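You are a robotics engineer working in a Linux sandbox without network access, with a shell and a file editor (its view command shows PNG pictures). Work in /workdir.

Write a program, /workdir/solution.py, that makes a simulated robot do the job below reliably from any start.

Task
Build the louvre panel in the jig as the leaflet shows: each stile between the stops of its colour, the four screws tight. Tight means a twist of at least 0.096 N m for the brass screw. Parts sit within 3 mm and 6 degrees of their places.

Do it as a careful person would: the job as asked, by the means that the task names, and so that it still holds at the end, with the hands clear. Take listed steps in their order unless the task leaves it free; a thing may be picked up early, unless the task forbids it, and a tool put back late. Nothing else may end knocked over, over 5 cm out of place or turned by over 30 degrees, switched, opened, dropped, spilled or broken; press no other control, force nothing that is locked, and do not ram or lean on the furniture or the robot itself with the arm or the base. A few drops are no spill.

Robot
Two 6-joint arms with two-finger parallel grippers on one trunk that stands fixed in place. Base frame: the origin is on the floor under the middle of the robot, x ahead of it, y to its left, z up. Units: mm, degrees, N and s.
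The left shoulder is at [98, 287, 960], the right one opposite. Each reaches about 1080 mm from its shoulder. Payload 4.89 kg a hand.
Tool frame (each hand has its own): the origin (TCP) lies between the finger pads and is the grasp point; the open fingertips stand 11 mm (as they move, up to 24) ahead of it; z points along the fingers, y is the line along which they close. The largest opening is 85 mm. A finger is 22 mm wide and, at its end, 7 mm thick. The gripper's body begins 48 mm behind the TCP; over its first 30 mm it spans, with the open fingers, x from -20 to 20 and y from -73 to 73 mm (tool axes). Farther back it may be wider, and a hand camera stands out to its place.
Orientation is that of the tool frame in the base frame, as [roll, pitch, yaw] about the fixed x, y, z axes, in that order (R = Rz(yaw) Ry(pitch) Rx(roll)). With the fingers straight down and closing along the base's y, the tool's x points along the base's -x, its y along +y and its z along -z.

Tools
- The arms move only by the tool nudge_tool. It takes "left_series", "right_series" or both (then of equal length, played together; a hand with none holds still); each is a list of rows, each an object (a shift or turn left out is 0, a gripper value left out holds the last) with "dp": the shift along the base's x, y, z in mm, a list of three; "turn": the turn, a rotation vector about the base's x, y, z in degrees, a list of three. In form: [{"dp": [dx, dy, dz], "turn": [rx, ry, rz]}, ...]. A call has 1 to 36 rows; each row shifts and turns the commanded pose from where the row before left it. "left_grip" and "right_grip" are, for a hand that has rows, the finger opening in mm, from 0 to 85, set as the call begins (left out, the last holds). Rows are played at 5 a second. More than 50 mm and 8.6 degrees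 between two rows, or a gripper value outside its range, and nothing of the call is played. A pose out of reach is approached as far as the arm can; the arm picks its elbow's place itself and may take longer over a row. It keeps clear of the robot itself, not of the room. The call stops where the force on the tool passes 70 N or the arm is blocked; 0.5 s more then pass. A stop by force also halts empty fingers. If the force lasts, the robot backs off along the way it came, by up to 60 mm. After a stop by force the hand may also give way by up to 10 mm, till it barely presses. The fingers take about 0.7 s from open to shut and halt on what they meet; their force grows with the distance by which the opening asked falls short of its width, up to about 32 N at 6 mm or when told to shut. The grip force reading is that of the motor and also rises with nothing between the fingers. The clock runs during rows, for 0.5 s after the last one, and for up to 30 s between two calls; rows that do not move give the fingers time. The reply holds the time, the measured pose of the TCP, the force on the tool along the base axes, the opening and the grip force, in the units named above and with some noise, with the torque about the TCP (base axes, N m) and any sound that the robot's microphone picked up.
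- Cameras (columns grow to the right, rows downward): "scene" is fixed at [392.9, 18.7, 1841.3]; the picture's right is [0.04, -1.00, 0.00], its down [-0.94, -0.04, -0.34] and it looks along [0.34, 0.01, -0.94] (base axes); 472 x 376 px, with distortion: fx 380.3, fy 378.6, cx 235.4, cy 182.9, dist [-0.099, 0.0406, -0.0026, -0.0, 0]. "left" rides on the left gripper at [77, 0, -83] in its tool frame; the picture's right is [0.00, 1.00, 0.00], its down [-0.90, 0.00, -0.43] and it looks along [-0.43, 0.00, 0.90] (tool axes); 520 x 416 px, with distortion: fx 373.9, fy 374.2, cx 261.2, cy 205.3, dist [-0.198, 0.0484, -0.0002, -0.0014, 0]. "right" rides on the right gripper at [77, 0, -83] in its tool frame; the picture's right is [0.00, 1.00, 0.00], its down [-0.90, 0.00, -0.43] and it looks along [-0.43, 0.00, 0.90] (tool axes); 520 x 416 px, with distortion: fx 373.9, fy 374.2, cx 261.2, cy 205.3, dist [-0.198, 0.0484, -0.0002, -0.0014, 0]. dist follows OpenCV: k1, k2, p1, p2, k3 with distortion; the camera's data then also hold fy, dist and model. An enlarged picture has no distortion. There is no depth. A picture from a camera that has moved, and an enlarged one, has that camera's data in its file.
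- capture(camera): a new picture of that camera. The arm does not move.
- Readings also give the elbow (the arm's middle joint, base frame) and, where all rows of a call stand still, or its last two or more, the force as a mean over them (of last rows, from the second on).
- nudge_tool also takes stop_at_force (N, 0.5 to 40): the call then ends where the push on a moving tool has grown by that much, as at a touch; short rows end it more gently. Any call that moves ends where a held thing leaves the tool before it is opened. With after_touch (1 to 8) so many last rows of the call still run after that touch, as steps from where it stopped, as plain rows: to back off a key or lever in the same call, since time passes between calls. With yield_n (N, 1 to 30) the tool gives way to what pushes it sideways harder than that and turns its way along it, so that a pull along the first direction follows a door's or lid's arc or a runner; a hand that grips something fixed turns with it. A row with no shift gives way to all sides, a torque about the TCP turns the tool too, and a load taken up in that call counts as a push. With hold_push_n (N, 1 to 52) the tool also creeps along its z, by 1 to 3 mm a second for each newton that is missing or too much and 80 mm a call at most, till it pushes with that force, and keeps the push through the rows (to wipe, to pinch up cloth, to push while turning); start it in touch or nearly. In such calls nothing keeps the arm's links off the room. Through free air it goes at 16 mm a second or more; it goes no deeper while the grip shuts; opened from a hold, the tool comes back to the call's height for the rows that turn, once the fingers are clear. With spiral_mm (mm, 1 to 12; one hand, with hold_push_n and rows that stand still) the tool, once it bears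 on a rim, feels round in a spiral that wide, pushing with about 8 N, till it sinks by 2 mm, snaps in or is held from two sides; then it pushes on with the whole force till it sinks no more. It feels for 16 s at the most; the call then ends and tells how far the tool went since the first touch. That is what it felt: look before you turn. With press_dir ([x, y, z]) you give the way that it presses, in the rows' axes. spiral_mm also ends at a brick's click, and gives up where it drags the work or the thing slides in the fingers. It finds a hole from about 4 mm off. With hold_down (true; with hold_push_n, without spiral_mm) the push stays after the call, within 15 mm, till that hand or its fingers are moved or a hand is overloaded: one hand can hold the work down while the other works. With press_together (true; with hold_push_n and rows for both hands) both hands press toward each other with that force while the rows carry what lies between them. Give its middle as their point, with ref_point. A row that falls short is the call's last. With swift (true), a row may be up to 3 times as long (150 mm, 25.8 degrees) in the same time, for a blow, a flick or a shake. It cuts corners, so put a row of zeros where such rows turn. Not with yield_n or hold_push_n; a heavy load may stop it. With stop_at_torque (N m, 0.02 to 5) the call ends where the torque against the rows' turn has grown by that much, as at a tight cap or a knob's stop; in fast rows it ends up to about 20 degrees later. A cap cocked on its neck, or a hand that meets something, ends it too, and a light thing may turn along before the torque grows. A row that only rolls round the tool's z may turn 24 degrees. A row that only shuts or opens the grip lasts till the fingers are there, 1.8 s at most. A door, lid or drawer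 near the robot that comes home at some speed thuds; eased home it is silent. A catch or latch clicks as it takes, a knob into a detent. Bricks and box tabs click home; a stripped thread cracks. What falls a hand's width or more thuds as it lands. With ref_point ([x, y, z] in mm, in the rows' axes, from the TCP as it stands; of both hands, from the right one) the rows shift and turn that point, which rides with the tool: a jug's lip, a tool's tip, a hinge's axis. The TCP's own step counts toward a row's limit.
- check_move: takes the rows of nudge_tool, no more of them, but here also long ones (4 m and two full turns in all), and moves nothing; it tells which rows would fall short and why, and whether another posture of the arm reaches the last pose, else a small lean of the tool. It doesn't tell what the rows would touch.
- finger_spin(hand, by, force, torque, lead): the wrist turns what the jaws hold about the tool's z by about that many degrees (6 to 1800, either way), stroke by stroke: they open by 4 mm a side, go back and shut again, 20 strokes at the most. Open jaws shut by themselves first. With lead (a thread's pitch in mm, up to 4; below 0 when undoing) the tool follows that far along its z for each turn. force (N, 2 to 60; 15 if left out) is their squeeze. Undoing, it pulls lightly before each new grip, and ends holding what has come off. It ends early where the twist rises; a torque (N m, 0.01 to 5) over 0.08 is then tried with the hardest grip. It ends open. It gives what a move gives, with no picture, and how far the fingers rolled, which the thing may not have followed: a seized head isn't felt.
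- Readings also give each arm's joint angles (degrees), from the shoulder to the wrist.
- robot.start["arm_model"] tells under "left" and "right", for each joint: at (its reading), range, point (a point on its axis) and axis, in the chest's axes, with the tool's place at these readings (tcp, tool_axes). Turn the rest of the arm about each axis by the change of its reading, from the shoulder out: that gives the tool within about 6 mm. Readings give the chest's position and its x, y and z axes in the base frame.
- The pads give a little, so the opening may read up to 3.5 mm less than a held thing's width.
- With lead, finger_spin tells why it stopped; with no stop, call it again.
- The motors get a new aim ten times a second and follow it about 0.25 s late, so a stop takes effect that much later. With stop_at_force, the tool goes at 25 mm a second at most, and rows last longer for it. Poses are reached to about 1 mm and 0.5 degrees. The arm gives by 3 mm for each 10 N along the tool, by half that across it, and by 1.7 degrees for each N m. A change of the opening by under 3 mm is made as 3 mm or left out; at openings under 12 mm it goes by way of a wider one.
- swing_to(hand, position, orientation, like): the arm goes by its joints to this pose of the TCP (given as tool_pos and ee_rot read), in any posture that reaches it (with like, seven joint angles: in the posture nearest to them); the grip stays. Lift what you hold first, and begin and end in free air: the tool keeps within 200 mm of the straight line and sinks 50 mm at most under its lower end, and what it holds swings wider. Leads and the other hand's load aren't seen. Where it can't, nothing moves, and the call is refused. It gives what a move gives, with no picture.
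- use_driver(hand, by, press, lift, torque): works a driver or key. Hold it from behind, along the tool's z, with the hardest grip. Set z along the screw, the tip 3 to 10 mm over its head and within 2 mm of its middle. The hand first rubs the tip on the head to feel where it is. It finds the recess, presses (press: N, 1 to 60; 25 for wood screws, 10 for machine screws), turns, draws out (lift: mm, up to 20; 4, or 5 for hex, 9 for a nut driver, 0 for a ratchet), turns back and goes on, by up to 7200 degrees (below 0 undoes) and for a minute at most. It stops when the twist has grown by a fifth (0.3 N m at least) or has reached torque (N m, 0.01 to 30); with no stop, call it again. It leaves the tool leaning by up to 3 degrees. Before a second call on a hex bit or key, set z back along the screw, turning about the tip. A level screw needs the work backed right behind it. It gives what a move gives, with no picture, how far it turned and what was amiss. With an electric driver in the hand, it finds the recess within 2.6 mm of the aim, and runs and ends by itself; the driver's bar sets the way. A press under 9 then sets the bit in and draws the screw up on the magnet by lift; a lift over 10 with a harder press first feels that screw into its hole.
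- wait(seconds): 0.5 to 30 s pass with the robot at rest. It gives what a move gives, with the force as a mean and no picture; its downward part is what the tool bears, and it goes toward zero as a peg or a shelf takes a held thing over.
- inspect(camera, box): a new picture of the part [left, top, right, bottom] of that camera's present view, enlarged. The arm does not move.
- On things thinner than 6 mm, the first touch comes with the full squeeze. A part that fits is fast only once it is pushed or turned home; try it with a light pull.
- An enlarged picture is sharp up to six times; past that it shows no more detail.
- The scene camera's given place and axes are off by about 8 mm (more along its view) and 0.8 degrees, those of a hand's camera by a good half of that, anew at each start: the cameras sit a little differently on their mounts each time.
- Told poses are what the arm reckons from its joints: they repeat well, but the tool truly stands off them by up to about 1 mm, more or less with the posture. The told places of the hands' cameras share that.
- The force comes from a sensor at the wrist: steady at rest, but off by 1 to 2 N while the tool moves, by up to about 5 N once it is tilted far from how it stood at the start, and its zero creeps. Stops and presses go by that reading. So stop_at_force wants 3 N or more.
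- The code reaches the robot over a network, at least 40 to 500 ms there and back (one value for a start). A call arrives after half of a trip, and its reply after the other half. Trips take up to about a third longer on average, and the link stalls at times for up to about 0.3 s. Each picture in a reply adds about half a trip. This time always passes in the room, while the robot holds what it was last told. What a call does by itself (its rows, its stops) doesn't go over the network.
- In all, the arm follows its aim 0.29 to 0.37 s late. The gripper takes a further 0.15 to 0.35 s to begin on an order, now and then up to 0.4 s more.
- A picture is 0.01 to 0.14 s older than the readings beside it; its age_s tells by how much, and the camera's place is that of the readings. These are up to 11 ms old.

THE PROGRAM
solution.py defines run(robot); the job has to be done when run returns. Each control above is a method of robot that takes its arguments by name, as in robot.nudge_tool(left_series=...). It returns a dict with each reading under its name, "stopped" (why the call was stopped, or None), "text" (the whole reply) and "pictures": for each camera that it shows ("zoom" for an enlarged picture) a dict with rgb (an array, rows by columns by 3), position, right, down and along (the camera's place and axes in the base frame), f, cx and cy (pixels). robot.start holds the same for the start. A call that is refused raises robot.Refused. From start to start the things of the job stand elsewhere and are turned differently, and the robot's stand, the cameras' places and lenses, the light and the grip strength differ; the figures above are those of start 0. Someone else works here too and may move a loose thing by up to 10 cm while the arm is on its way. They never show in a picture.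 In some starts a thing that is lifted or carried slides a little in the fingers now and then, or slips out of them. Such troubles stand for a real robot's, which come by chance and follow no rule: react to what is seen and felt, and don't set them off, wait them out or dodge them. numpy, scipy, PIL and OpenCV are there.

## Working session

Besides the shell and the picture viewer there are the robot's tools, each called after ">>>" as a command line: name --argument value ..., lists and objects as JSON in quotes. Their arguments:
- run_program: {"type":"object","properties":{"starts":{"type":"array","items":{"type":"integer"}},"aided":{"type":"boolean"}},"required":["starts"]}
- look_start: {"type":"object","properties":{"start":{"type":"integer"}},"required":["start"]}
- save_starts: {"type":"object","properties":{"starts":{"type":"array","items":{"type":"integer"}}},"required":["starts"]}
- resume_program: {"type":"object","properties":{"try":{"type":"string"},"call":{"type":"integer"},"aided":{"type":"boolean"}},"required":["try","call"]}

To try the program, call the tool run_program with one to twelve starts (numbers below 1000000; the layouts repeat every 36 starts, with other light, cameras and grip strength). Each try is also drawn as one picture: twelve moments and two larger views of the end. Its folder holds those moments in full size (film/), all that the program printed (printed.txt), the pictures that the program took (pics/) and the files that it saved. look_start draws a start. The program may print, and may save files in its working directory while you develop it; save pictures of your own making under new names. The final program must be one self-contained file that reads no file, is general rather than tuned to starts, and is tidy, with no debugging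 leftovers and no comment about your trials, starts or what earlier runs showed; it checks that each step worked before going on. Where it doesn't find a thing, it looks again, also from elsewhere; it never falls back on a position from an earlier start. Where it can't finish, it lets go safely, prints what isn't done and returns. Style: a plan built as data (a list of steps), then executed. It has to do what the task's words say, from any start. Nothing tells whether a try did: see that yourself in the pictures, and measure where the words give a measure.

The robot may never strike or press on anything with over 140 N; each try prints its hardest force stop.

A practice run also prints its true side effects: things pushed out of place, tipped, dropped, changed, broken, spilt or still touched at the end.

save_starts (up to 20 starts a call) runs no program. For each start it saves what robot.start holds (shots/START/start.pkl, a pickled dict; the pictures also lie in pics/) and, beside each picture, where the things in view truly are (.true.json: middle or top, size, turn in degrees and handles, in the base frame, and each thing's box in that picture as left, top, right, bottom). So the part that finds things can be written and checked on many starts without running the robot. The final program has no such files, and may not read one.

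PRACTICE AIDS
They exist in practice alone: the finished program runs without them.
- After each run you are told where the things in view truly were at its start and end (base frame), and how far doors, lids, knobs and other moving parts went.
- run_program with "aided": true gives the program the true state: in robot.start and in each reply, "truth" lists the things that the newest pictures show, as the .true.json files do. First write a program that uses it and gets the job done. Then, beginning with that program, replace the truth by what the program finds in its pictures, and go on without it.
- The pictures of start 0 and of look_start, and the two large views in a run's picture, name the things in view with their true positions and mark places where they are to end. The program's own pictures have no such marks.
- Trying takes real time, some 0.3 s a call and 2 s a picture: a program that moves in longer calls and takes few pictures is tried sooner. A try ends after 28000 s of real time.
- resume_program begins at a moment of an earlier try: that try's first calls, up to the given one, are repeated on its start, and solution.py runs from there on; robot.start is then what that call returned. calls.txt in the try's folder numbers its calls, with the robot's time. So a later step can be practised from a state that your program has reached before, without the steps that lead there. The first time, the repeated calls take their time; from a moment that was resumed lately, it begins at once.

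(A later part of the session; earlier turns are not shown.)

```bash
cd /workdir && cat src/70_screws.py
```

```text
# ---------------------------------------------------------------- screws
# The left hand stands each screw in its hole, holding it by the head.

SCREWS = [f"screw {k}" for k in range(1, 5)]
BEAD_TOP = PLATE + 44
STARTED, DRIVEN = BEAD_TOP + 3, BEAD_TOP - 8  # the height of a screw's middle, stood in its hole and tight
LYING_SLACK = (0, 1.5, 1.5, 5, 0, 0)
SCREW_SPOTS = [(120, 230), (150, 420), (-40, 260), (-40, 450), (220, 120), (0, 0), (-60, -200)]  # where to look for loose ones


def head_grasp(lean):
    """The tool's pose in a standing screw's frame, with the head just inside the pads' ends."""
    return shift(z=10) @ turn(y=-lean) @ FINGERS_DOWN @ shift(-3, 0, 4.5 - fingertip(9))


def lying_grasp(yaw, tilt, aside=0.0):
    """(cost, width, grasp) for a lying screw, with the pads' lowest corner on the bench.

    At yaw 0 or 180 the pads meet the sides of the head, at 90 or 270 the screw's two ends; else they turn it as they close.
    aside, from -1 to 1, moves them along their faces, as far as they still catch the screw."""
    askew = abs((yaw + 90) % 180 - 90)
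    x, height, width = (9.9, 4.65, 9.0) if askew < 8 else (0.0, 3.4, 18.0 if askew < 28 else 24.0)
    sin, cos, lean = max(abs(np.sin(np.radians(tilt))), 0.01), np.cos(np.radians(tilt)), np.sign(tilt)
    inset = np.clip(0.35 * height / sin, height / (sin + cos), 11)
    depth = (height - inset * sin) / cos
    on_pad = inset / cos if aside * lean >= 0 else min(depth / sin, (22 - inset) / cos)
    on_screw = max((x - along) * np.cos(np.radians(yaw)) * np.sign(aside) for along in (-6, max(x, 6)))
    aside *= max(on_pad - 2.5, 0) + on_screw
    anchor = turn(y=-83) @ shift(x, 0, height - 3.4) @ turn(z=yaw) @ shift(aside) @ turn(y=-tilt)
    grasp = anchor @ FINGERS_DOWN @ shift(lean * (inset - 11), 0, depth - fingertip(width))
    return abs(tilt) / 10 + abs(aside) / 4 + np.interp(askew, (0, 5, 45, 70, 90), (0, 1, 5, 10, 3)), width, grasp


def on_its_head(T):
    return T[2, 2] < -0.9


def lying_flat(T):
    """The pose of a screw that lies flat under one at this pose."""
    floor = min(apply(T, (0, 0, z))[2] - radius * np.hypot(*T[:2, 2]) for z, radius in ((-11, 2.4), (8, 4.65), (12, 3.7)))
    return T if abs(T[2, 2]) < 0.2 else flat(*T[:2, 3], floor, np.degrees(np.arctan2(T[1, 2], T[0, 2]))) @ KINDS["screw"].rest


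def facing(point, z, turns):
    """Upright poses over a point, turned by these angles from the left arm's heading."""
    return [flat(*point[:2], z, heading("left", point) + yaw) for yaw in turns]


def look_down_at(shop, point, far, side=0):
    """A close view of a point on top of something, from wherever the left hand has a free sight of it; if asked, from a side."""
    turns = (0, -20, 20, -40, 40) if side else (0, -20, 20, -40, 40, -70, 70, -110, 110, -150, 150)
    patch = [edge[0] for edge in circle(0, 0, 3, 7)]
    return shop.left.look_at(point, far, heading("left", point) + 80 * side, 30 if side else 10, turns, patch=patch)


def block_seats(world):
    return [world.poses["screw block"] @ shift(x, 0, 16) for x in (-75, -25, 25, 75) if "screw block" in world.poses]


def covers_block(view, T):
    """How much of the place of a screw's head looks unlike the block's wood round it: from 0 to 1."""
    head = [(x, y, 11) for x in range(-3, 4) for y in range(-3, 4) if np.hypot(x, y) < 3.7]
    head, wood = (view.sample(view.project(apply(T, points))[None])[0] + 8 for points in (head, [a for a, _ in circle(0, 0, -1, 12)]))
    return np.mean(np.abs(np.log(head / np.median(wood, 0))).max(1) > 0.2)


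def standing_screws(shop):
    world = shop.world
    if "screw block" not in world.poses:
        return []
    view = shop.left.look_at(apply(world.poses["screw block"], (0, 0, 15)), 220, tilt=20)
    keep("block", view)  # dev
    if not world.refit("screw block", [view], (4, 4, 0, 0, 0, 2)):
        raise Trouble("the screw block is not where it was")
    note("standing", np.array([covers_block(view, T) for T in block_seats(world)]))  # dev
    return [facing(T[:3, 3], BENCH + 16, [0])[0] for T in block_seats(world) if covers_block(view, T) > 0.45]


def brass_in(colours):
    r, g, b = (colours[..., k] + 8 for k in range(3))
    return ramp(r * b / (g * g), 0.85, 0.55) * (r > 1.02 * g)


def brassiness(view, T, low=-10):
    """How much the view shows the colour of brass where a screw's head, and its shank down to low, would be: from 0 to 1."""
    points = [*itertools.product((-2.5, 0, 2.5), (-2.5, 0, 2.5), [10]), *itertools.product([0], [0], range(low, 8, 2))]
    return np.mean(brass_in(view.sample(view.project(apply(T, points))[None])))


def loose_screws(shop, view, centre, reach, count):
    """(merit, pose) for what looks like a screw round a point, lying or on its head, on the bench or on something; the best first."""
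    kind, things = KINDS["screw"], shop.world.on_bench()
    known = [(shop.world.shapes[name], T) for name, T in shop.world.poses.items() if name in ("leaflet", "driver", *SLATS, *SCREWS)]
    known += [(SCREW, T) for T in block_seats(shop.world) if shop.block_in_use]
    found = []
    for score, T in kind.guesses([view], centre, (reach, reach), count, known, Relief(things, centre, reach)):
        way = view.pose[:3, 3] - T[:3, 3]
        on_head = shift(*T[:3, 3] + 8.6 * way / way[2]) @ turn(x=180)
        fits = [kind.fit(T, [view], things), Fit(SCREW, on_head, [view], (8, 8, 0, 0, 0, 0), things)] if score > 0.2 else []
        found += [(fit.share + fit.support + brassiness(view, fit.pose), fit.pose) for fit in fits]
    return sorted(found, key=lambda pair: -pair[0])


def agreement(T, views, things):
    """How many edges a screw at about this pose explains in these views, and how much it looks like one, from 0 to 3."""
    fits = [Fit(SCREW, T, [view], (0.8, 0.8, 0.8, 2, 2, 0), things) for view in views]
    return np.mean([(fit.score, fit.share + fit.support + brassiness(view, fit.pose)) for fit, view in zip(fits, views)], 0)


def propped_poses(views, point, things):
    """Likely poses for a screw close to a point that has one end on the ground and leans on something."""
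    turns = np.array([turn(z=yaw) @ turn(y=dip) for dip in (24, 36, 48, 60, 72) for yaw in range(0, 360, 12)])
    feet = point + np.array([*itertools.product(np.arange(-21, 22, 1.5), np.arange(-21, 22, 1.5), [0])])
    feet[:, 2] = Relief(things, point, 24)(feet) + 3.5
    lines, scores = feet[:, None, None] + turns[:, None, :3, 2] * np.arange(0, 21, 5)[:, None], 0.0
    for view in views:
        pixels = view.project(lines)
        brass = view.sample(pixels.reshape(len(feet), -1, 2), cv2.GaussianBlur(brass_in(view.smooth), (0, 0), 3))
        scores += (brass.reshape(pixels.shape[:3]).mean(2) - 0.3) * (10 + np.linalg.norm(pixels[:, :, 0] - pixels[:, :, -1], axis=2))
    guesses = [shift(*lines[scores[:, k].argmax(), k, 2]) @ turns[k] for k in np.argsort(-scores.max(0))[:8]]
    return [Fit(SCREW, T @ turn(x=flip), views, (1.5, 2, 2, 8, 8, 0), things).pose for T in guesses for flip in (0, 180)]


def screw_near(shop, point):
    """The pose of the loose screw within a few cm of a point, from close by; None if there is none."""
    views = [look_down_at(shop, point, 170)]
    keep("lying", views[0])  # dev
    found = loose_screws(shop, views[0], point, 44, 5)
    note("lying", *[np.r_[merit, brassiness(views[0], T), T[:3, 3].round()] for merit, T in found[:3]])  # dev
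    merit, T = found[0] if found else (0.0, None)
    if found and brassiness(views[0], T) > 0.4 and (merit < 2.6 or on_its_head(T)):
        for side in (-1, 1):
            with contextlib.suppress(NoWay):
                views.append(look_down_at(shop, T[:3, 3], 170, side))
                keep("propped", views[-1], T=T)  # dev
        poses = [T, *propped_poses(views, T[:3, 3], shop.world.on_bench())]
        edges, merits = np.transpose([agreement(pose, views, shop.world.on_bench()) for pose in poses])
        best = edges.argmax() if edges.max() > edges[0] + 2 else 0
        note("PROPPED", len(views), edges[0], merits[0], edges.max(), merits[edges.argmax()], poses[best])  # dev
        merit, T = merits[best] if best else merit, poses[best]
    return T if merit > 1.9 else None


def likely_places(shop, name):
    """Yields points where a loose screw may lie: where it was last, then what overviews of the bench show."""
    last, checked = [np.r_[T[:2, 3], BENCH] for T in [shop.world.lost.get(name)] if T is not None], []
    yield from (point + (0, 0, Relief(shop.world.on_bench(), point, 10, 10)(point) - BENCH + 3) for point in last)
    for x, y in [*(apply(inverse(shop.right.jig), point)[:2] for point in last), *SCREW_SPOTS]:
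        with contextlib.suppress(NoWay):
            view, = shop.overview(shop.left, [(x, y)], 300)
            found = loose_screws(shop, view, shop.spot(x, y), 220, 16)
            note("loose", *[np.r_[merit, T[:3, 3].round()] for merit, T in found[:4]])  # dev
            for merit, T in found[:6]:
                if (merit > 1.6 or brassiness(view, T) > 0.55) and all(np.linalg.norm(T[:3, 3] - point) > 15 for point in checked):
                    checked.append(T[:3, 3])
                    yield T[:3, 3]


def find_screw(shop, name):
    for point in likely_places(shop, name):
        with contextlib.suppress(NoWay):
            T = screw_near(shop, point)
            if T is not None:
                return T
    raise Trouble("no screw is to be seen")


def screw_rests(shop):
    """Poses for a screw on the free bench and what speaks against each, the best first: they let it be taken by its head."""
    spots = np.array([shop.spot(x, y, BENCH - PLATE) for x in range(-120, 181, 20) for y in range(190, 581, 30)])
    room = gaps_to(spots[:, None], np.zeros(1), shop.world.things(), BENCH + 1)
    spots, room = spots[room > 20], room[room > 20]
    rests = np.array([flat(*spot, yaw) @ KINDS["screw"].rest for spot in spots for yaw in range(0, 360, 15)])
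    slanting, steep = (np.minimum(shop.left.price(rests @ lying_grasp(0, tilt)[2], 19.0, (), 30.0, BENCH + 1), 20).reshape(len(spots), -1)
                       for tilt in (-60, 0))
    costs = slanting + (np.roll(slanting, 1, 1) + np.roll(slanting, -1, 1)) / 4
    costs = (costs + 0.3 * steep.mean(1)[:, None] + 0.1 * np.maximum(50 - room, 0)[:, None]).ravel()
    return rests[np.argsort(costs)], np.sort(costs)


def sweep_screw(shop, name):
    """With the shut fingertips, tips a screw off its head, or sweeps one that allows no grip into the open. Tells where to."""
    hand, world, T = shop.left, shop.world, shop.world.poses[name]
    tall = on_its_head(T)
    spot, tip = lying_flat(T)[:3, 3] - (0, 0, 3.4), np.array([*itertools.product((-11, 11), (-7, 7), [fingertip(0)])])
    tools = np.array([turn(z=heading("left", spot) + yaw) @ turn(y=-lean) @ turn(z=spin) @ FINGERS_DOWN @ shift(z=-fingertip(0))
                      for yaw in (-90, -45, 0, 45, 90) for lean in (8, 20, 32, 44) for spin in range(0, 360, 30)])
    tools[:, 2, 3] -= spread_out(tools, tip)[:, :, 2].min(1)
    tools = tools[hand.room(shift(*spot + (0, 0, 35)) @ tools, 0.0, skip=(name, "other hand")) > -12]
    options = []
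    for yaw, aside in itertools.product(range(0, 360, 15), (0, -5, 5, -9, 9)):
        way, middle = turn(z=yaw)[:3, 0], spot + aside * turn(z=yaw)[:3, 1]
        room = gaps_to((spot + 35 * way)[None, None], np.zeros(1), world.things(skip=(name,)), spot[2] + 1)[0]
        x, y, _ = apply(inverse(hand.jig), spot + 35 * way)
        if room > 2 and x > -150 and (abs(x) > 90 or abs(y) > 120):  # neither off the bench nor in among the slats
            back = 18 + 8 * abs(T[:3, 2] @ way)
            costs = np.max([hand.price(shift(*middle + far * way) @ tools, 0.0, (name,), 25.0, spot[2] + 1)
                            for far in np.linspace(-back, 20, 4)], 0)
            costs += way @ unit(spot - shoulder("left")) * 4 + max(30 - room, 0) / 3 + abs(aside) * (0.2 + np.abs(tools[:, :3, 0] @ way))
            starts = shift(*middle - back * way) @ tools
            costs += world.qualms(starts) + spread_out(tools, tip)[:, :, 2].mean(1) / 2
            options.append((costs.min(), starts[costs.argmin()], way, back))
    cost, start, way, back = min(options, key=lambda option: option[0], default=[NO_WAY] * 4)
    note("SWEEP", cost, start, way)  # dev
    if cost > 0.9 * NO_WAY:
        raise Trouble("the screw lies where the fingers cannot get at it")
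    hand.travel(above(start, 25), 0.0)
    hand.settle(above(start, 25))
    if not hand.slide((0, 0, -21), 5.0):
        hand.slide((0, 0, -7), 3.0, 1.0)
    if tall:
        hand.line(above(hand.aim, 13), 7)
    if hand.slide((back + (10 if tall else 22)) * way + (0, 0, 1), 8.0, 2.0) or hand.pose[2, 3] > start[2, 3] + 3:
        world.snags.append(start)
    hand.line(above(hand.aim, 25), 8)
    world.lost[name] = shift(*(15 if tall else 30) * way) @ world.poses.pop(name)
    return world.lost[name][:3, 3]


def lay_handy(shop, name):
    """Lays a screw that cannot be taken by its head where it can, or at least nearer to that. Tells where it lies."""
    hand, (rests, costs) = shop.left, screw_rests(shop)
    if hand.held != name:
        T = lying_flat(shop.world.poses[name])
        square = [lying_grasp(yaw, tilt) for yaw in range(0, 360, 90) for tilt in range(-60, 45, 4)]
        anyhow = [lying_grasp(*way) for way in itertools.product(range(0, 360, 5), range(-60, 45, 6), (0, -0.6, 0.6, -1, 1))]
        choice = (choose_grasp(hand, name, square, rests[costs < costs[0] + 8][:12], 30.0, T, 11)
                  or choose_grasp(hand, name, anyhow, (), 30.0, T, 20))
        if choice is None:
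            return sweep_screw(shop, name)
        level = inverse(shop.world.poses[name]) @ T
        take(hand, name, (*choice[:2], level @ choice[2]), LYING_SLACK, 30.0, touch=True)
        hand.load = SCREW, hand.load[1] @ level
    set_down(hand, rests[np.argsort(costs + hand.price(rests @ inverse(hand.load[1]), hand.gap + 6, floor=BENCH + 1))])
    shop.world.lost[name] = shop.world.poses.pop(name)
    return shop.world.lost[name][:3, 3]


def held_by_head(hand):
    return hand.load[1][2, 2] < -0.75 and 7 < hand.gap < 11


def pick_screw(shop, name, seats):
    hand, world = shop.left, shop.world
    for other in set(SCREWS) - shop.seated:
        world.drop(other)
    if shop.tries or not {"comb", "screw block"} <= set(world.poses):
        shop.survey_supplies()
    if (shop.block_in_use or shop.tries) and (name not in world.lost or shop.tries > 2):
        standing = standing_screws(shop)
        shop.block_in_use = len(standing) > 0
        options = [(abs(lean - 15) / 8 + abs(yaw) / 30, 9.0, turn(z=yaw) @ head_grasp(lean))
                   for lean in (0, 10, 16, 22, 28, 33, 37) for yaw in (0, -25, 25, -50, 50, -75, 75)]
        for T in standing:
            world.put(name, SCREW, T)
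            choice = choose_grasp(hand, name, options, seats, 30.0)
            if choice is not None:
                return take(hand, name, choice, (2, 2, 0, 1, 1, 0), 30.0)
        world.drop(name)
    T = find_screw(shop, name)
    options = [((60 - tilt) / 4, *lying_grasp(0, -tilt)[1:]) for tilt in (60, 56, 52, 48)]
    for limit in (18 if shop.tries % 2 else NO_WAY, *[NO_WAY] * 4):  # every other try, it rather moves a screw out of a tight spot
        world.put(name, SCREW, T)
        choice = None if T[2, 2] < 0 else choose_grasp(hand, name, options, seats, 30.0, limit=limit)
        if choice is not None:
            return take(hand, name, choice, LYING_SLACK, 30.0, touch=True)
        T = screw_near(shop, sweep_screw(shop, name) if on_its_head(T) else lay_handy(shop, name))
        if T is None:
            break
    raise Trouble("the screw does not lie where it can be taken")


def find_hole(view, place):
    """The middle of the screw hole near its place, or None if it does not show."""
    keep("hole", view)  # dev
    spots = place + np.dstack([*np.mgrid[-7:7.1:0.5, -7:7.1:0.5], np.zeros((29, 29))])
    light = cv2.GaussianBlur(view.sample(view.project(spots)).sum(2), (0, 0), 3)
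    fit = Fit(HOLE, shift(*spots.reshape(-1, 3)[light.argmin()]), [view], (1, 1, 0, 0, 0, 0))
    note("hole", fit.share, light.min() / np.median(light), fit.pose[:3, 3] - place)  # dev
    return fit.pose[:3, 3] if fit.share > 0.6 and light.min() < 0.55 * np.median(light) else None


def stands_in_hole(shop, name, view, hole):
    """Whether a screw shows standing in a hole, by its outline and its colour. If so, it counts as seated."""
    fit = Fit(SCREW, facing(hole, STARTED, [0])[0], [view], (1.5, 1.5, 1, 2, 2, 0), shop.world.things(skip=(name,)))
    brass = brassiness(view, fit.pose, 0)
    note("STANDS", name, fit.share, brass, fit.pose[:3, 3] - (*hole[:2], STARTED), tilt_of(fit.pose))  # dev
    shows = fit.share > 0.2 and brass > 0.15 and fit.share + brass > 0.75
    if not shows or fit.pose[2, 3] > STARTED + 4 or np.linalg.norm(fit.pose[:2, 3] - hole[:2]) > 3.5:
        return False
    shop.world.put(name, SCREW, facing(fit.pose[:3, 3], STARTED, [0])[0])
    shop.seated.add(name)
    return True


def straighten_bead(shop, side):
    """Pushes a bead that has swung inboard back against the jig's outer stops, with the right hand's shut fingertips."""
    hand, leans = shop.right, np.array([0, 6, 12, 16])
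    shop.park(shop.left)
    poses = np.array([hand.jig @ shift(48 * side, 0, 37.5 + 0.2 * lean) @ turn(0.5 * lean, -0.87 * lean) @ turn(z=90)
                      @ FINGERS_DOWN @ shift(z=-fingertip(0)) for lean in leans])
    start = poses[np.argmin(leans / 3 + hand.price(shift(21 * side, 0, 12) @ poses, 0.0))]
    hand.travel(above(start, 25), 0.0)
    hand.settle(above(start, 25))
    if not hand.slide((0, 0, -25), 3.0, 2.0):
        hand.slide((21 * side, 0, 0), 4.0, 1.0)
        note("straightened", hand.force, np.r_[difference(start, hand.pose)])  # dev
        hand.line(moved(hand.aim, (-4 * side, 0, 0)), 4)
    hand.line(above(hand.aim, 25), 12)
    shop.park(hand)


def fit_screw(shop, name, side, end):
    hand = shop.left
    shop.park(shop.right)
    if hand.held and not held_by_head(hand):
        lay_handy(shop, name)
    place = apply(hand.jig, (95 * side, HOLE_X * end, 44))
    view = look_down_at(shop, place, 160)
    if shop.tries and not hand.held and stands_in_hole(shop, name, view, place):
        return
    hole = find_hole(view, place)
    if hole is None or abs(hole[0] - place[0]) > 2.2:
        straighten_bead(shop, side)
        hole = None
    if not hand.held:
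        pick_screw(shop, name, facing(place, STARTED, range(-45, 46, 15)))
    if hole is None:
        hole = find_hole(look_down_at(shop, place, 160), place)
    if hole is None:
        raise Trouble("the screw hole is not to be seen")
    seats = facing(hole, STARTED, range(-45, 46, 15))
    seat = seats[best_seat(hand, [above(seat, 1) for seat in seats], 30.0)]
    hover = above(seat, 21) @ inverse(hand.load[1])
    beside = moved(hover, shop.spot(104 * side, 150, 52) - place)  # the way along the bead keeps the screw off the open slats
    if hand.room([beside], load=hand.load)[0] > 14:
        hand.travel(beside)
    hand.travel(hover)
    for dx, dy in WIDE_SEARCH:
        view = hand.look()
        check_load(hand, view, (0.5, 0.4, 0.8, 3, 6, 0))
        seen = find_hole(view, hole)  # seen in one picture, the hole and the screw share most of the camera's error
        goal = moved(seat @ shift(dx, dy), 0 if seen is None else 0.7 * (seen - hole)) @ inverse(hand.load[1])
        hand.settle(above(goal, 14))
        hand.slide((0, 0, -15), 3.5, 1.0)
        short = hand.pose[2, 3] - goal[2, 3]
        note("screw down", dx, dy, hand.force, np.r_[difference(goal, hand.pose)])  # dev
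        if short < 3.5:
            break
        hand.line(above(hand.aim, 21 - short), 6)
    else:
        raise Trouble("the screw does not enter its hole")
    leave(hand, 30.0)
    shop.world.lost[name] = shop.world.poses.pop(name)
    view = hand.look()
    keep("stood", view)  # dev
    if not stands_in_hole(shop, name, view, hole):
        raise Trouble("the screw does not stand in its hole")
```

```bash
cd /workdir && cat src/55_woodwork.py
```

```text
# ---------------------------------------------------------------- picking up and setting down

HEAVIEST = 1e-5  # the most that a part weighs, in N for each cubic mm of the box round it


def grasp_pose(width, low, offset, tilt, flip):
    """The tool's pose in a part's frame: across its y, leaning along it, the pads' lowest corner at height low."""
    lean = np.radians(tilt)
    anchor = shift(offset, 0, low + 8 * np.cos(lean) + 11 * abs(np.sin(lean)))
    return anchor @ turn(z=flip) @ turn(y=-tilt) @ FINGERS_DOWN @ shift(z=8 - fingertip(width))


def bar_grasps(shape, T, depths, offsets, tilts, lean=0):
    """(cost, width, grasp) options across a bar that lies at this pose; the first depths and offsets are liked best."""
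    R = upright(T)
    _, width, height = np.abs(shape.size @ R[:3, :3]).round()
    depths = [height - 0.9, height - 3] if height < 12 else depths
    return [(abs(tilt - lean) / 8 + abs(abs(offset) - abs(offsets[0])) / 12 + 2.5 * rank, width,
             R @ turn(z=flip) @ grasp_pose(width, height / 2 - depth, offset, tilt, 0))
            for rank, depth in enumerate(depths) for flip in (0, 180) for tilt in tilts for offset in offsets]


def choose_grasp(hand, name, options, seats, rise=60.0, T=None, limit=NO_WAY):
    """Of (cost, width, grasp) options, the best one where the part is, or at T, and at some seat: (width, opening, grasp)."""
    best, T = (limit, None), hand.world.poses[name] if T is None else T
    small = kind_of(name).shape is SCREW
    skip, floor = (name,), lying_flat(T)[2, 3] - 2 if small else 0.0
    for width in sorted({option[1] for option in options}):
        costs, _, grasps = (np.array(part) for part in zip(*[option for option in options if option[1] == width]))
        if len(seats):
            costs = costs + np.min([hand.price(seat @ grasps, width + 4, skip, rise, floor) for seat in seats], 0)
        costs = costs + hand.world.qualms(T @ grasps)
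        if small:  # nothing else may come between the closing fingers
            costs = costs + NO_WAY * (hand.room(T @ grasps, 4.0, None, (name, "other hand"), floor) < -0.5)
        for spare, extra in ((10, 0.0), (5, 1.5)):
            total = costs + extra + hand.price(T @ grasps, width + spare, skip, rise, floor)
            if total.min() < best[0]:
                best = total.min(), (width, width + spare, grasps[total.argmin()])
    note("grasp", name, best[0], *(best[1] or ()))  # dev
    return best[1]


def way_out(tool):
    """The steepest way up between the pads of a tool at this pose."""
    across = tool[:3, 1]
    return unit((0, 0, 1.001) - across * across[2])


def between_pads(measured, grasp):
    """A load's pose in the tool frame: as measured, but square and midway between the pads."""
    (x, _, z), (_, pitch, _) = difference(inverse(grasp), measured)
    return moved(inverse(grasp), (x, 0, z), (0, pitch, 0))


def take(hand, name, choice, slack, rise=60.0, touch=False):
    """Grips a thing as chosen, after a last look from above, and lifts it.

    With touch, the thing is small: the fingers feel for the bench first, and it may turn between them."""
    if choice is None:
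        raise Trouble(f"there is no way to grip the {name}")
    world, (width, opening, grasp) = hand.world, choice
    up = way_out(world.poses[name] @ grasp)
    world.snags.append(world.poses[name] @ grasp)
    hand.travel(moved(world.poses[name] @ grasp, rise * up), opening)
    view, idle = hand.look(), hand.force[2]
    twist = hand.torque  # dev
    keep("hover " + name, view, T=world.poses[name])  # dev
    if not world.refit(name, [view], slack):
        raise Trouble(f"the {name} does not show where it was")
    goal = world.poses[name] @ grasp
    hand.settle(moved(goal, np.round(rise * up)))
    if not hand.slide((4 * touch - rise) * up, 6.0) and touch:
        hand.slide((0, 0, -7), 3.0, 1.0)
    if distance(hand.pose, goal)[0] < 3.2:
        hand.grip(0)
    note("gripped", hand.gap, hand.force, np.r_[difference(goal, hand.pose)])  # dev
    if not (3.0 if touch else width - 3.5) < hand.gap < width + 3.5:
        hand.grip(max(opening, hand.gap + 5))
        hand.line(moved(hand.aim, rise * up), 15)
        raise Trouble(f"the fingers did not close on the {name}")
    hand.held, hand.load = name, (world.shapes[name], between_pads(inverse(hand.pose) @ world.poses[name], grasp))
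    world.drop(name)
    world.lost.pop(name, None)
    world.snags.pop()
    if hand.line(above(hand.aim, 15), 5) or hand.line(above(hand.aim, rise - 15), 15):
        raise Trouble(f"the {name} did not come up")
    hand.rest()
    note("weight", name, idle - hand.force[2], np.linalg.norm(twist - hand.torque))  # dev
    if idle - hand.force[2] > 1.0 + HEAVIEST * np.prod(hand.load[0].size):
        hand.slide((0, 0, -rise), 6.0, 2.0)
        world.snags.append(goal)
        leave(hand, rise)
        raise Trouble(f"something else came up with the {name}")


def fit_slid(hand, tool, views, slack):
    """The fit of a hand's load, with its tool at this pose. If need be, it is sought further down between the pads."""
    shape, held = hand.load
    best = Fit(shape, tool @ held, views, slack)
    if min(best.share, best.support) < 0.7:
        pinch, enough = tool @ shift(z=fingertip(hand.gap) - 5), best.share + best.support + 0.25
        for sag, swing in itertools.product(np.arange(5) * slack[2], (0, -8, 8, -16, 16)):
            T = moved(pinch, -sag * way_out(tool), swing * tool[:3, 1]) @ inverse(pinch) @ tool @ held
            fit = Fit(shape, T, views, slack)
            if fit.share + fit.support > enough:
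                best, enough = fit, fit.share + fit.support + 0.05
    return best


def check_load(hand, view, slack):
    """Brings the load's pose in the fingers up to date from a view of the hand's own camera."""
    shape, held = hand.load
    fit = fit_slid(hand, view.tool, [view], slack)
    keep("load " + hand.held, view, T=fit.pose)  # dev
    note("load", hand.gap, fit.share, fit.support, np.r_[difference(view.tool @ held, fit.pose)])  # dev
    if fit.share < 0.5:
        raise Trouble(f"the {hand.held} has shifted in the fingers")
    hand.load = shape, inverse(view.tool) @ fit.pose
    view.blinds[1] = shape, fit.pose


def best_seat(hand, seats, rise=60.0):
    """The number of the seat that the hand reaches best with its load."""
    prices = hand.price(np.array(seats) @ inverse(hand.load[1]), hand.gap + 4, rise=rise)
    if prices.min() >= NO_WAY:
        raise Trouble(f"the {hand.held} cannot be brought to its place as it is held")
    return prices.argmin()


def lower(hand, goal, mouth):
    """Lowers the load to the goal's height, most gently between the two heights of mouth. Tells how far short it stays.

    A part that is caught at one end turns in the fingers at a light push, so a twist ends the descent too."""
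    stages = (mouth[0], 6.0, 3.0), (mouth[1], 3.5, 0.5), (5, 6.0, 3.0), (-4, 6.0, 1.0)
    idle, before, short = hand.torque, np.inf, hand.pose[2, 3] - goal[2, 3]
    while 1.0 < short < before - 1.2 and np.linalg.norm(hand.torque - idle) < 0.25:
        height, force, step = next(stage for stage in stages if short > stage[0] + 2)
        met = hand.slide((0, 0, height - short), force, step)
        before, short = short, hand.pose[2, 3] - goal[2, 3]
        note("down", met, hand.force, hand.torque - idle, np.r_[difference(goal, hand.pose)])  # dev
    return short


def leave(hand, rise=60.0):
    """Lets go of the load where it stands, and draws the fingers off it."""
    shape, held = hand.load
    hand.world.put(hand.held, shape, hand.pose @ held)
    hand.release(hand.gap + 6)
    hand.line(moved(hand.aim, rise * way_out(hand.aim)), 15)


def set_down(hand, rests):
    """Sets the load down gently at the first of these poses that it can be brought to."""
    hand.travel_to_any(shift(z=60) @ np.array(rests[:6]) @ inverse(hand.load[1]))
    if not hand.slide((0, 0, -52), 4.0):
        hand.slide((0, 0, -14), 3.0, 1.0)
    note("set down", hand.held, hand.force, hand.pose @ hand.load[1])  # dev
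    leave(hand)


def pass_on(giver, width, grasp):
    """The other hand takes the giver's load with this grasp, and the giver draws back."""
    taker, (shape, held) = giver.other, giver.load
    T = giver.pose @ held
    goal = T @ grasp
    taker.travel(goal @ shift(z=-36), width + 15)
    taker.settle(goal @ shift(z=-36))
    if not taker.slide(goal[:3, 3] - taker.pose[:3, 3], 4.0):
        taker.settle(goal)
        taker.grip(0)
    note("taken over", taker.gap, taker.force, taker.torque, np.r_[difference(goal, taker.pose)])  # dev
    if abs(taker.gap - width) > 3:
        taker.grip(width + 15)
        taker.line(taker.aim @ shift(z=-36))
        raise Trouble(f"the {taker.side} hand did not get the {giver.held}")
    taker.held, taker.load = giver.held, (shape, between_pads(inverse(taker.pose) @ T, grasp))
    giver.release(round(giver.gap) + 15)
    giver.line(giver.aim @ shift(z=-60), 20)


# ---------------------------------------------------------------- stiles, rails and beads

GRIP_SLACK = (1.5, 3, 1, 0.3, 0.3, 1)
LOAD_SLACK = (6, 0.4, 5, 0.4, 6, 0.4)
SEARCH = [(0, 0), (-1, 0), (1, 0), (0, 1), (0, -1), (0, 0), (-2, 0), (2, 0)]  # the shifts tried where a part does not go in
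WIDE_SEARCH = [*SEARCH, (1, 1), (-1, -1), (1, -1), (-1, 1), (0, 2), (0, -2)]


def woodwork_grasps(shape, T, depths=(25, 18, 12), reach=3):
    offsets = np.array(sorted(range(-reach, reach + 1), key=abs)) * 0.08 * shape.size[0]
    return bar_grasps(shape, T, depths, offsets, range(-40, 41, 8))


def rests_for(shop, shape, T):
    """Poses on free spots for a bar, with the face up that is uppermost at this pose."""
    R = upright(T)
    length, width, height = np.abs(shape.size @ R[:3, :3])
    rests = [spot @ flat(0, 0, height / 2, yaw) @ inverse(R) for spot in shop.free_spots(length, width) for yaw in (0, 180)]
    if not rests:
        raise Trouble("there is no room to lay the part down")
    return np.array(rests)


def push_along(hand, name):
    """With the shut fingertips, pushes a bar that lies close beside something along its length, so that an end comes free."""
    world, options = hand.world, []
    shape, T = world.shapes[name], world.poses[name]
    skin = apply(T, shape.skin)
    bottom = skin[:, 2].min()
    for way in (T[:3, 0] * (1, 1, 0), T[:3, 0] * (-1, -1, 0)):
        room = gaps_to((skin + 55 * way)[None], np.zeros(len(skin)), world.things(skip=(name,)), bottom + 2)[0]
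        x, y, _ = T[:3, 3] - (shape.size[0] / 2 + 25) * way
        for lean, spin in itertools.product(range(-30, 31, 10), range(0, 360, 90)):
            start = flat(x, y, bottom + 3 + abs(lean) / 5, yaw_of(T)) @ turn(y=lean) @ turn(z=spin) @ FINGERS_DOWN @ shift(z=-fingertip(0))
            prices = hand.price(np.array([shift(*far * way) @ start for far in (0, 25, 50, 70)]), 0.0, (name,))
            overhangs = apply(inverse(hand.jig), T[:3, 3] + 55 * way)[0] < -130
            options.append((prices.max() + abs(lean) / 8 + 3 * max(-room, 0) + NO_WAY * overhangs, start, way))
    cost, start, way = min(options, key=lambda option: option[0])
    note("PUSH", cost, start, way)  # dev
    if cost < NO_WAY:
        hand.travel(above(start, 60), 0.0)
        if not hand.slide((0, 0, -60), 4.0):
            hand.slide(70 * way, 8.0)
        hand.line(moved(hand.aim, (0, 0, 60) - 10 * way), 15)


def lay_aside(shop, hand, name, seats=()):
    """Lays a part on a free spot, if possible on one from where it can be brought to one of the seats."""
    shape = kind_of(name).shape
    T = FINGERS_DOWN @ hand.load[1] if hand.held else shop.world.poses[name]
    rests = rests_for(shop, shape, T)
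    if not hand.held:
        choice = choose_grasp(hand, name, woodwork_grasps(shape, T, (18, 12), 5), ())
        if choice is None:
            push_along(hand, name)
        take(hand, name, choice, GRIP_SLACK)
    prices = hand.price(rests @ inverse(hand.load[1]), hand.gap + 6) + np.linspace(0, 3, len(rests))
    rests = rests[np.argsort(prices)[:np.sum(prices < NO_WAY)]]
    if len(seats):
        options = woodwork_grasps(shape, np.eye(4), (18,))
        tried = rests[::max(1, len(rests) // 60)][:40]
        rests = [*itertools.islice((T for T in tried if choose_grasp(hand, name, options, seats, T=T)), 3), *rests]
    set_down(hand, rests)


def turn_over(shop, name):
    """Gives a bar that lies on its side or its back a quarter turn: the left hand takes it by its other faces and lays it down."""
    left, right, world, shape = shop.left, shop.right, shop.world, kind_of(name).shape
    R = upright(world.poses[name])
    options = bar_grasps(shape, world.poses[name], (18, 12), (-25, 25, -35, 35, -15, 15), range(-40, 41, 8))
    take(right, name, choose_grasp(right, name, options, ()), GRIP_SLACK)
    pinch, width = apply(inverse(right.load[1]), (0, 0, 15))[0], abs(shape.size @ R[:3, 2])
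    options = [(right.jig @ flat(-20, 0, 90, yaw) @ inverse(R @ turn(x=roll / 2)),
                R @ turn(x=roll) @ grasp_pose(width, 0, pinch - np.copysign(60, pinch), 0, flip))
               for roll in (-90, 90) if (R @ turn(x=roll))[2, 2] > -0.5 for yaw in range(0, 360, 15) for flip in (0, 180)]
    places, grasps = (np.array(part) for part in zip(*options))
    costs = right.price(places @ inverse(right.load[1]), 70.0) + left.price(places @ grasps, 70.0) + (places @ grasps)[:, 0, 0]
    note("TURN", costs.min(), places[costs.argmin()], grasps[costs.argmin()])  # dev
    right.travel(places[costs.argmin()] @ inverse(right.load[1]))
    check_load(right, right.look(), LOAD_SLACK)
    pass_on(right, width, grasps[costs.argmin()])
    shop.park(right)
    lay_aside(shop, left, name)
    world.lost[name] = world.poses[name]
    shop.park(left)


def pick_woodwork(shop, name, seats):
    hand = shop.right
    for _ in range(5):
        T = shop.locate(hand, name, shop.survey_woodwork)
        if upright(T)[2, 2] < 0.5:
            turn_over(shop, name)
            continue
        choice = choose_grasp(hand, name, woodwork_grasps(kind_of(name).shape, T), seats)
        if choice is not None:
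            return take(hand, name, choice, GRIP_SLACK)
        lay_aside(shop, hand, name, seats)
    raise Trouble(f"the {name} does not come to lie where it can be taken")


def clear_jig(shop):
    """Looks for the woodwork, and moves what lies on the jig to the bench."""
    hand, world = shop.right, shop.world
    if hand.held:
        lay_aside(shop, hand, hand.held)
    overview = shop.survey_woodwork()
    for name in WOODWORK:
        if name not in world.poses:
            shop.hunt(hand, name, overview)
    for name in WOODWORK:
        if np.all(np.abs(apply(inverse(hand.jig) @ world.poses[name], world.shapes[name].skin)[:, :2]) < (118, 150), 1).any():
            shop.locate(hand, name, shop.survey_woodwork)
            lay_aside(shop, hand, name)
    shop.jig_cleared = True


def between_stiles(shop, y, z):
    """The pose midway between the stiles as they lie, at y along the panel and z over the plate."""
    near, far = (apply(shop.world.poses[name], (x, 5, 0))[:2] for name, x in (("red stile", -y), ("blue stile", y)))
    return flat(*(near + far) / 2, PLATE + z, np.degrees(np.arctan2(*(far - near)[::-1])))


def stile_seats(shop, side):
    return [shop.right.jig @ flat(90 * side, 0, 18, 90 * side)]


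def rail_seats(shop, side):
    return [between_stiles(shop, 120 * side, 18) @ turn(z=flip) for flip in (0, 180)]


def bead_seats(shop, side):
    return [shop.world.poses["blue stile" if side > 0 else "red stile"] @ shift(z=22)]


def view_panel(shop, y=0.0, stiles=True):
    """Looks down on the panel at y and, unless told not to, brings the stiles' poses up to date."""
    view = shop.right.look_at(shop.spot(0, y, 30), 300)
    keep("panel", view)  # dev
    for name in sorted(shop.seated & {"red stile", "blue stile"}) if stiles else ():
        shop.world.refit(name, [view], (2, 1, 2, 0.2, 0.2, 0.5))
    return view


def panel_offset(shop, view):
    """How far off its known place the panel shows from here. What the hand holds shows just as far off."""
    world, offsets = shop.world, [(np.inf, np.zeros(3))]
    for name in ("red stile", "blue stile"):
        fit = Fit(world.shapes[name], world.poses[name], [view], (2, 1.5, 2, 0.3, 0.3, 0.2), world.things(skip=(name,)))
        note("offset", name, fit.share, fit.spread, difference(world.poses[name], fit.pose)[0])  # dev
        if fit.share > 0.6:
            offsets.append((fit.spread[0], difference(world.poses[name], fit.pose)[0]))
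    return shift(*min(offsets, key=lambda offset: offset[0])[1])


def snug_down(hand, goal, out, mouth):
    """Lowers a stile or a bead a little inboard, then brings it against the jig's outer stops. Tells how far short it stays."""
    hand.settle(above(moved(goal, -2 * out), hand.pose[2, 3] - goal[2, 3]))
    short = lower(hand, goal, mouth)
    if short > 4.5:
        return short
    hand.line(above(hand.aim, 2), 2)
    hand.slide(5 * out, 3.0, 0.5)
    note("against", hand.force, np.r_[difference(goal, hand.pose)])  # dev
    return lower(hand, goal, mouth)


def miss_of(T, seat, reach):
    """How far a part's two ends, so far from its middle, are off their places."""
    ends = [(-reach, 0, 0), (reach, 0, 0)]
    return apply(T, ends) - apply(seat, ends)


def fit_woodwork(shop, name, seats_of, side):
    hand, world = shop.right, shop.world
    for holder in (hand, shop.left):
        if holder.held:
            shop.park(holder.other)
            lay_aside(shop, holder, name, seats_of(shop, side) if holder is hand else ())
    shop.park(shop.left)
    pick_woodwork(shop, name, seats_of(shop, side))
    way = best_seat(hand, seats_of(shop, side))
    seat = seats_of(shop, side)[way]
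    along, out = seat[:3, 0], -seat[:3, 1]
    for dx, dy in SEARCH:
        hand.travel(above(seat @ inverse(hand.load[1]), 62))
        view = hand.look()
        check_load(hand, view, LOAD_SLACK)
        best_seat(hand, [seat])
        if seats_of is rail_seats:
            goal = panel_offset(shop, view) @ seat @ shift(dx, dy) @ inverse(hand.load[1])
            hand.settle(above(goal, 62))
            short = lower(hand, goal, (39, 28))
        else:
            goal = seat @ shift(1.5 * dx - shop.misses.get(name, 0.0), dy) @ inverse(hand.load[1])
            short = snug_down(hand, goal, out, (46, 38) if seats_of is stile_seats else (11, 4))
        if short < 2.2:
            break
        hand.line(above(hand.aim, 62 - short), 10)
    else:
        raise Trouble(f"the {name} does not go down into its place")
    leave(hand)
    view = view_panel(shop, stiles=seats_of is not bead_seats)
    if not world.refit(name, [view], (4, 3, 2, 0.5, 1, 1.5)):
        raise Trouble(f"the {name} is not to be seen in its place")
    miss = miss_of(world.poses[name], seats_of(shop, side)[way], HOLE_X)
    note("MISS", name, miss.ravel())  # dev
    allowed = 1.5 + 0.15 * shop.tries if seats_of is bead_seats else 2.3
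    if abs(miss.mean(0) @ along) > allowed or np.abs(miss).max() > 2.5:
        shop.misses[name] = shop.misses.get(name, 0.0) + np.clip(0.7 * miss.mean(0) @ along, -1, 1)
        raise Trouble(f"the {name} is not quite in its place")
    shop.seated.add(name)
```

```bash
cd /workdir && cat src/80_driver.py src/90_plan.py
```

```text
# ---------------------------------------------------------------- the electric driver
# It runs while it is pushed onto a screw, until its clutch clicks. The left hand holds it at a slant, to reach the far screws.

AIM_OFFSETS = [(0, 0, 0), (0, 0, 0), (1, 0, 0), (-1, 0, 0), (0, 1, 0), (0, -1, 0)]  # try by try
BLOCK_SLACK = (3, 3, 0, 0, 0, 2)


def driver_seats(shop, name):
    """The driver's poses with its tip on a screw's head."""
    head = apply(shop.world.poses[name], (0, 0, 12))
    return facing(head, head[2] + BIT, range(0, 360, 15))


def pick_driver(shop):
    hand, world = shop.left, shop.world
    if shop.tries or not {"driver", "tool block"} <= set(world.poses):
        shop.survey_supplies()
    if not {"driver", "tool block"} <= set(world.poses):
        raise Trouble("the electric driver and its block are not to be seen")
    T = world.poses["driver"]
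    view = hand.look_at(apply(T, (0, 0, -30)), 200, heading("left", T[:3, 3]), 35)
    keep("pre driver", view, T=T)  # dev
    if not world.refit("driver", [view], (4, 4, 0.5, 0.5, 0.5, 4)):
        raise Trouble("the electric driver is not where it was")
    world.refit("tool block", [view], BLOCK_SLACK)
    shop.driver_yaw = yaw_of(T) + (yaw_of(world.poses["tool block"]) - yaw_of(T) + 45) % 90 - 45
    options = [(abs(lean - 46) / 4 + flip % 180 / 45, 42.0, turn(z=flip) @ shift(z=-24) @ turn(y=-lean) @ FINGERS_DOWN)
               for flip in range(0, 360, 90) for lean in (42, 46, 50, 54)]
    seats = [above(seat, 2) for seat in driver_seats(shop, SCREWS[0])]
    take(hand, "driver", choose_grasp(hand, "driver", options, seats, 50.0), (2, 2, 0.3, 0.3, 0.3, 2), 50.0)
    hand.line(above(hand.aim, 36), 12)


def check_driver(shop):
    """The left camera sees the driver's body but not its tip, so as a rule only a large slide is taken from its view."""
    hand = shop.left
    load, across = hand.load, np.abs(hand.load[1][1, :2])  # the driver is held fast along this direction, and free to swing about it
    check_load(hand, hand.look(), (*(4 - 3 * across), 6, *(1 + 7 * across), 1))
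    x, y, z = apply(inverse(load[1]) @ hand.load[1], (0, 0, -BIT))
    if np.hypot(x, y) < 12 and abs(z + BIT) < 3.5 and shop.tries % 3 < 2:
        hand.load = load


def find_tip(views, guess):
    """The fit of the bit's end. Its edges mirror what is behind them, so it also has to stand out from what lies either side."""
    def contrast(view, T):
        across = unit(np.cross(T[:3, 2], T[:3, 3] - view.pose[:3, 3]))
        spots = apply(T, [(0, 0, z) for z in range(6, 61, 2)])[:, None] + np.outer([-4.6, -1.6, 0, 1.6, 4.6], across)
        colours = view.sample(view.project(spots))
        return np.sqrt(np.linalg.norm(colours[:, 1:4, None] - colours[:, None, ::4], axis=3).min(2)).mean()

    fits = [Fit(TIP, guess @ shift(x, y), views, (4, 4, 3, 1, 1, 0)) for x, y in itertools.product(range(-14, 15, 7), repeat=2)]
    return max(fits, key=lambda fit: fit.share * np.prod([contrast(view, fit.pose) for view in views]) / (30 + distance(guess, fit.pose)[0]))


def sight_screw(shop, name):
    """The way from the bit's tip to the screw's head, as the right camera sees the two from two sides.

    This also shows how far the driver has swung in the fingers."""
    left, world = shop.left, shop.world
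    screw, guess = world.poses[name], left.pose @ left.load[1] @ shift(z=-BIT)
    views = [shop.right.look_at(apply(screw, (0, 0, 22)), 200, yaw, 50, (0, -15, 15)) for yaw in (25, 95)]
    [keep("sight", view, T=guess @ shift(z=BIT), screw=screw) for view in views]  # dev
    tip = find_tip(views, guess)
    guesses = [screw, *(above(screw, z - screw[2, 3]) for z in np.linspace(DRIVEN, STARTED, 4) if shop.tries)]
    head = max((Fit(SCREW, T, views, (2.5, 2.5, 2.5, 1, 1, 0), world.things(skip=(name,))) for T in guesses), key=lambda fit: fit.score)
    note("sight", tip.share, (inverse(guess) @ tip.pose)[:3, 3], tip.spread, head.share, difference(screw, head.pose)[0])  # dev
    if min(tip.share, head.share) < 0.5:
        raise Trouble("the bit and the screw are not to be seen")
    if abs(head.pose[2, 3] - screw[2, 3]) > 2:
        screw[2, 3] = np.clip(head.pose[2, 3], DRIVEN, STARTED)
    thought, seen = apply(inverse(left.pose), [guess[:3, 3], tip.pose[:3, 3] + difference(head.pose, screw)[0]])
    left.load = DRIVER, moved(np.eye(4), dr=np.degrees(np.cross(unit(thought), unit(seen)))) @ left.load[1]
    return apply(head.pose, (0, 0, 12)) - tip.pose[:3, 3]


def aim_driver(shop, name):
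    """Brings the bit over a screw and sights it. Tells the hand's pose that sets the tip on the screw's head."""
    hand, seats = shop.left, driver_seats(shop, name)
    seats.sort(key=lambda T: (T @ inverse(hand.load[1]))[:3, 2] @ (shoulder("left") - T[:3, 3]))  # the straightest wrist first
    seat = seats[best_seat(hand, [above(seat, 2) for seat in seats], 20.0)]
    hand.travel(above(seat, 22) @ inverse(hand.load[1]))
    check_driver(shop)
    hand.settle(above(seat, 16) @ inverse(hand.load[1]))
    return moved(hand.pose, sight_screw(shop, name))


def hold_bead(shop, name):
    """Sets the right hand's shut fingertips on the bead, beside a screw and the driver."""
    hand = shop.right
    x, y, _ = apply(inverse(hand.jig), shop.world.poses[name][:3, 3])
    options = [(abs(apart - 60) / 10 + abs(lean - 40) / 8 + abs(yaw - 90) / 15,
                hand.jig @ flat(90 * np.sign(x), y - apart, 44, yaw) @ turn(z=flip) @ grasp_pose(0, 0, 0, tilt, 0))
               for apart in (50, 80) if y - apart > -128 for lean in (24, 32, 40, 50, 60) for yaw in range(30, 121, 15)
               for flip, tilt in ((0, lean), (180, -lean))]
    costs, poses = (np.array(part) for part in zip(*options))
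    room = hand.room(shift(z=25) @ poses, 0.0)
    costs += hand.price(shift(z=6) @ poses, 0.0, rise=20.0) + np.maximum(22 - room, 0) + NO_WAY * (room < 8)
    note("hold", costs.min(), room[costs.argmin()], poses[costs.argmin()])  # dev
    if costs.min() < NO_WAY:
        hand.travel(above(poses[costs.argmin()], 20), 0.0)
        if not hand.slide((0, 0, -16), 5.0):
            hand.slide((0, 0, -9), 4.0, 1.0)
        hand.line(above(hand.aim, -1))
        note("holding", hand.force, np.r_[difference(poses[costs.argmin()], hand.pose)])  # dev


def withdraw(shop, name, idle):
    """Draws the bit out. It clings to the screw, so the twist is taken off it and the other hand holds the work down."""
    hand = shop.left
    try:
        hold_bead(shop, name)
    finally:
        hand.rest()
        for _ in range(3):
            twist = hand.torque[2] - idle
            note("twist", twist, hand.force, hand.torque, hand.pose)  # dev
            if abs(twist) < 0.08:
                break
            hand.play([moved(hand.aim, dr=(0, 0, np.round(9 * twist) / 2))] * 2)
        hand.line(above(hand.aim, 14), 2)
        hand.line(above(hand.aim, 18), 9)
        hand.aim = hand.pose
        note("out", hand.force, hand.pose, hand.reply["right_ft_force"])  # dev
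    shop.right.line(above(shop.right.aim, 20), 10)
    shop.park(shop.right)


def tighten(shop, name):
    hand, world = shop.left, shop.world
    shop.park(shop.right)
    if hand.held != "driver":
        pick_driver(shop)
    goal = moved(aim_driver(shop, name), AIM_OFFSETS[shop.tries % len(AIM_OFFSETS)])
    hand.line(above(goal, 6), 6)
    hand.settle(above(goal, 6))
    hand.slide((0, 0, -10), 4.0, 1.0)
    idle, height, clicked = hand.torque[2], np.inf, False
    while height - hand.pose[2, 3] > 0.5 and not clicked and abs(hand.torque[2] - idle) < 0.3:
        height = hand.pose[2, 3]
        hand.play([hand.aim] * 15, hold_push_n=10, press_dir=[0, 0, -1])
        clicked = "click" in str(hand.reply.get("heard"))
        note("drive", hand.force, hand.torque - (0, 0, idle), np.r_[difference(goal, hand.pose)], hand.gap)  # dev
    tight = clicked or abs(hand.torque[2] - idle) > 0.15
    sunk = apply(hand.pose @ hand.load[1], (0, 0, -BIT))[2] - 10
    world.poses[name][2, 3] = np.clip(sunk, DRIVEN, STARTED)
    note("SUNK", name, tight, sunk)  # dev
    withdraw(shop, name, idle)
    if not tight or sunk > DRIVEN + 3:
        raise Trouble("the screw has not been driven home")


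def put_driver_back(shop):
    hand, world = shop.left, shop.world
    if hand.held != "driver":
        return
    if shop.tries:
        spot = apply(world.poses["tool block"], (0, 0, 70))
        if not world.refit("tool block", [hand.look_at(spot, 280, heading("left", spot), 45)], BLOCK_SLACK):
            raise Trouble("the tool block is not where it was")
    if shop.tries % 2:
        aim_driver(shop, SCREWS[-1])
    shop.park(shop.right)
    home = flat(*apply(world.poses["tool block"], (HOLDER, 0, 6.5 + BIT)), shop.driver_yaw)
    hand.travel(above(home, 85) @ inverse(hand.load[1]))
    check_driver(shop)
    for dx, dy in WIDE_SEARCH:
        goal = home @ shift(3 * dx, 3 * dy) @ inverse(hand.load[1])
        hand.settle(above(goal, 72))
        hand.slide((0, 0, -18), 5.0, 1.0)
        for _ in range(4):  # once in the socket, the bit may rub
            if 3 < hand.pose[2, 3] - goal[2, 3] < 60:
                hand.slide((0, 0, goal[2, 3] + 1 - hand.pose[2, 3]), 10.0, 2.0)
        short = hand.pose[2, 3] - goal[2, 3]
        note("BACK", dx, dy, hand.force, hand.torque, np.r_[difference(goal, hand.pose)])  # dev
        if short < 6:
            return leave(hand, 70.0)
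        hand.line(above(hand.aim, 72 - short), 10)
    raise Trouble("the driver does not go into its place")


# ---------------------------------------------------------------- the plan

def park_hands(shop):
    shop.park(shop.left)
    shop.park(shop.right)


PLAN = [
    ("find the jig", Shop.set_up),
    ("find the slats, screws and tools", Shop.survey_supplies),
    ("clear the jig", clear_jig),
    ("lay the red stile", fit_woodwork, "red stile", stile_seats, -1),
    ("lay the blue stile", fit_woodwork, "blue stile", stile_seats, 1),
    ("fit the left rail", fit_woodwork, "rail 1", rail_seats, 1),
    ("fit the right rail", fit_woodwork, "rail 2", rail_seats, -1),
    *((f"slide in {name}", fit_slat, name, y, 15 if y > -80 else 9) for name, y in zip(SLATS, range(80, -81, -32))),
    ("lay the far bead", fit_woodwork, "bead 1", bead_seats, 1),
    ("lay the near bead", fit_woodwork, "bead 2", bead_seats, -1),
    *((f"stand {name} in its hole", fit_screw, name, *corner) for name, corner in zip(SCREWS, itertools.product((1, -1), (-1, 1)))),
    *((f"tighten {name}", tighten, name) for name in SCREWS),
    ("put the driver back", put_driver_back),
    ("clear the hands", park_hands),
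]
TRIES = 8


def back_off(shop):
    """After a trouble: checks what the hands hold, and raises those that are close to something."""
    for hand in (shop.left, shop.right):
        hand.rest()
        hand.aim = hand.pose
        if not hand.held and hand.room([hand.pose], 85.0)[0] < 10:
            hand.line(moved(hand.aim, 45 * way_out(hand.aim)), 15, stop_at_force=15)


def attempt(shop, title, action, *details):
    """Does a step, trying again after a trouble. Tells whether it is done."""
    shop.world.snags.clear()
    for shop.tries in range(TRIES):
        try:
            if shop.tries:
                back_off(shop)
            action(shop, *details)
            return True
        except (Trouble, shop.robot.Refused) as trouble:
            print(f"{title}: {trouble}")
            note("TROUBLE", title, trouble, shop.left.reply["stopped"], shop.right.reply["stopped"])  # dev
    return False


def let_go(shop):
    """Lowers what the hands still hold until it rests on something, and releases it."""
    for hand in (shop.left, shop.right):
        if hand.held == "driver":
            put_driver_back(shop)
        elif hand.held:
            hand.slide((0, 0, BENCH - hand.pose[2, 3]), 4.0)
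            leave(hand)
    park_hands(shop)


def run(robot):
    shop = Shop(robot)
    for number, step in enumerate(PLAN):
        if not attempt(shop, *step):
            attempt(shop, "let go", let_go)
            print("Not done: " + "; ".join(title for title, *_ in PLAN[number:]))
            return
    print("The panel is built.")
```

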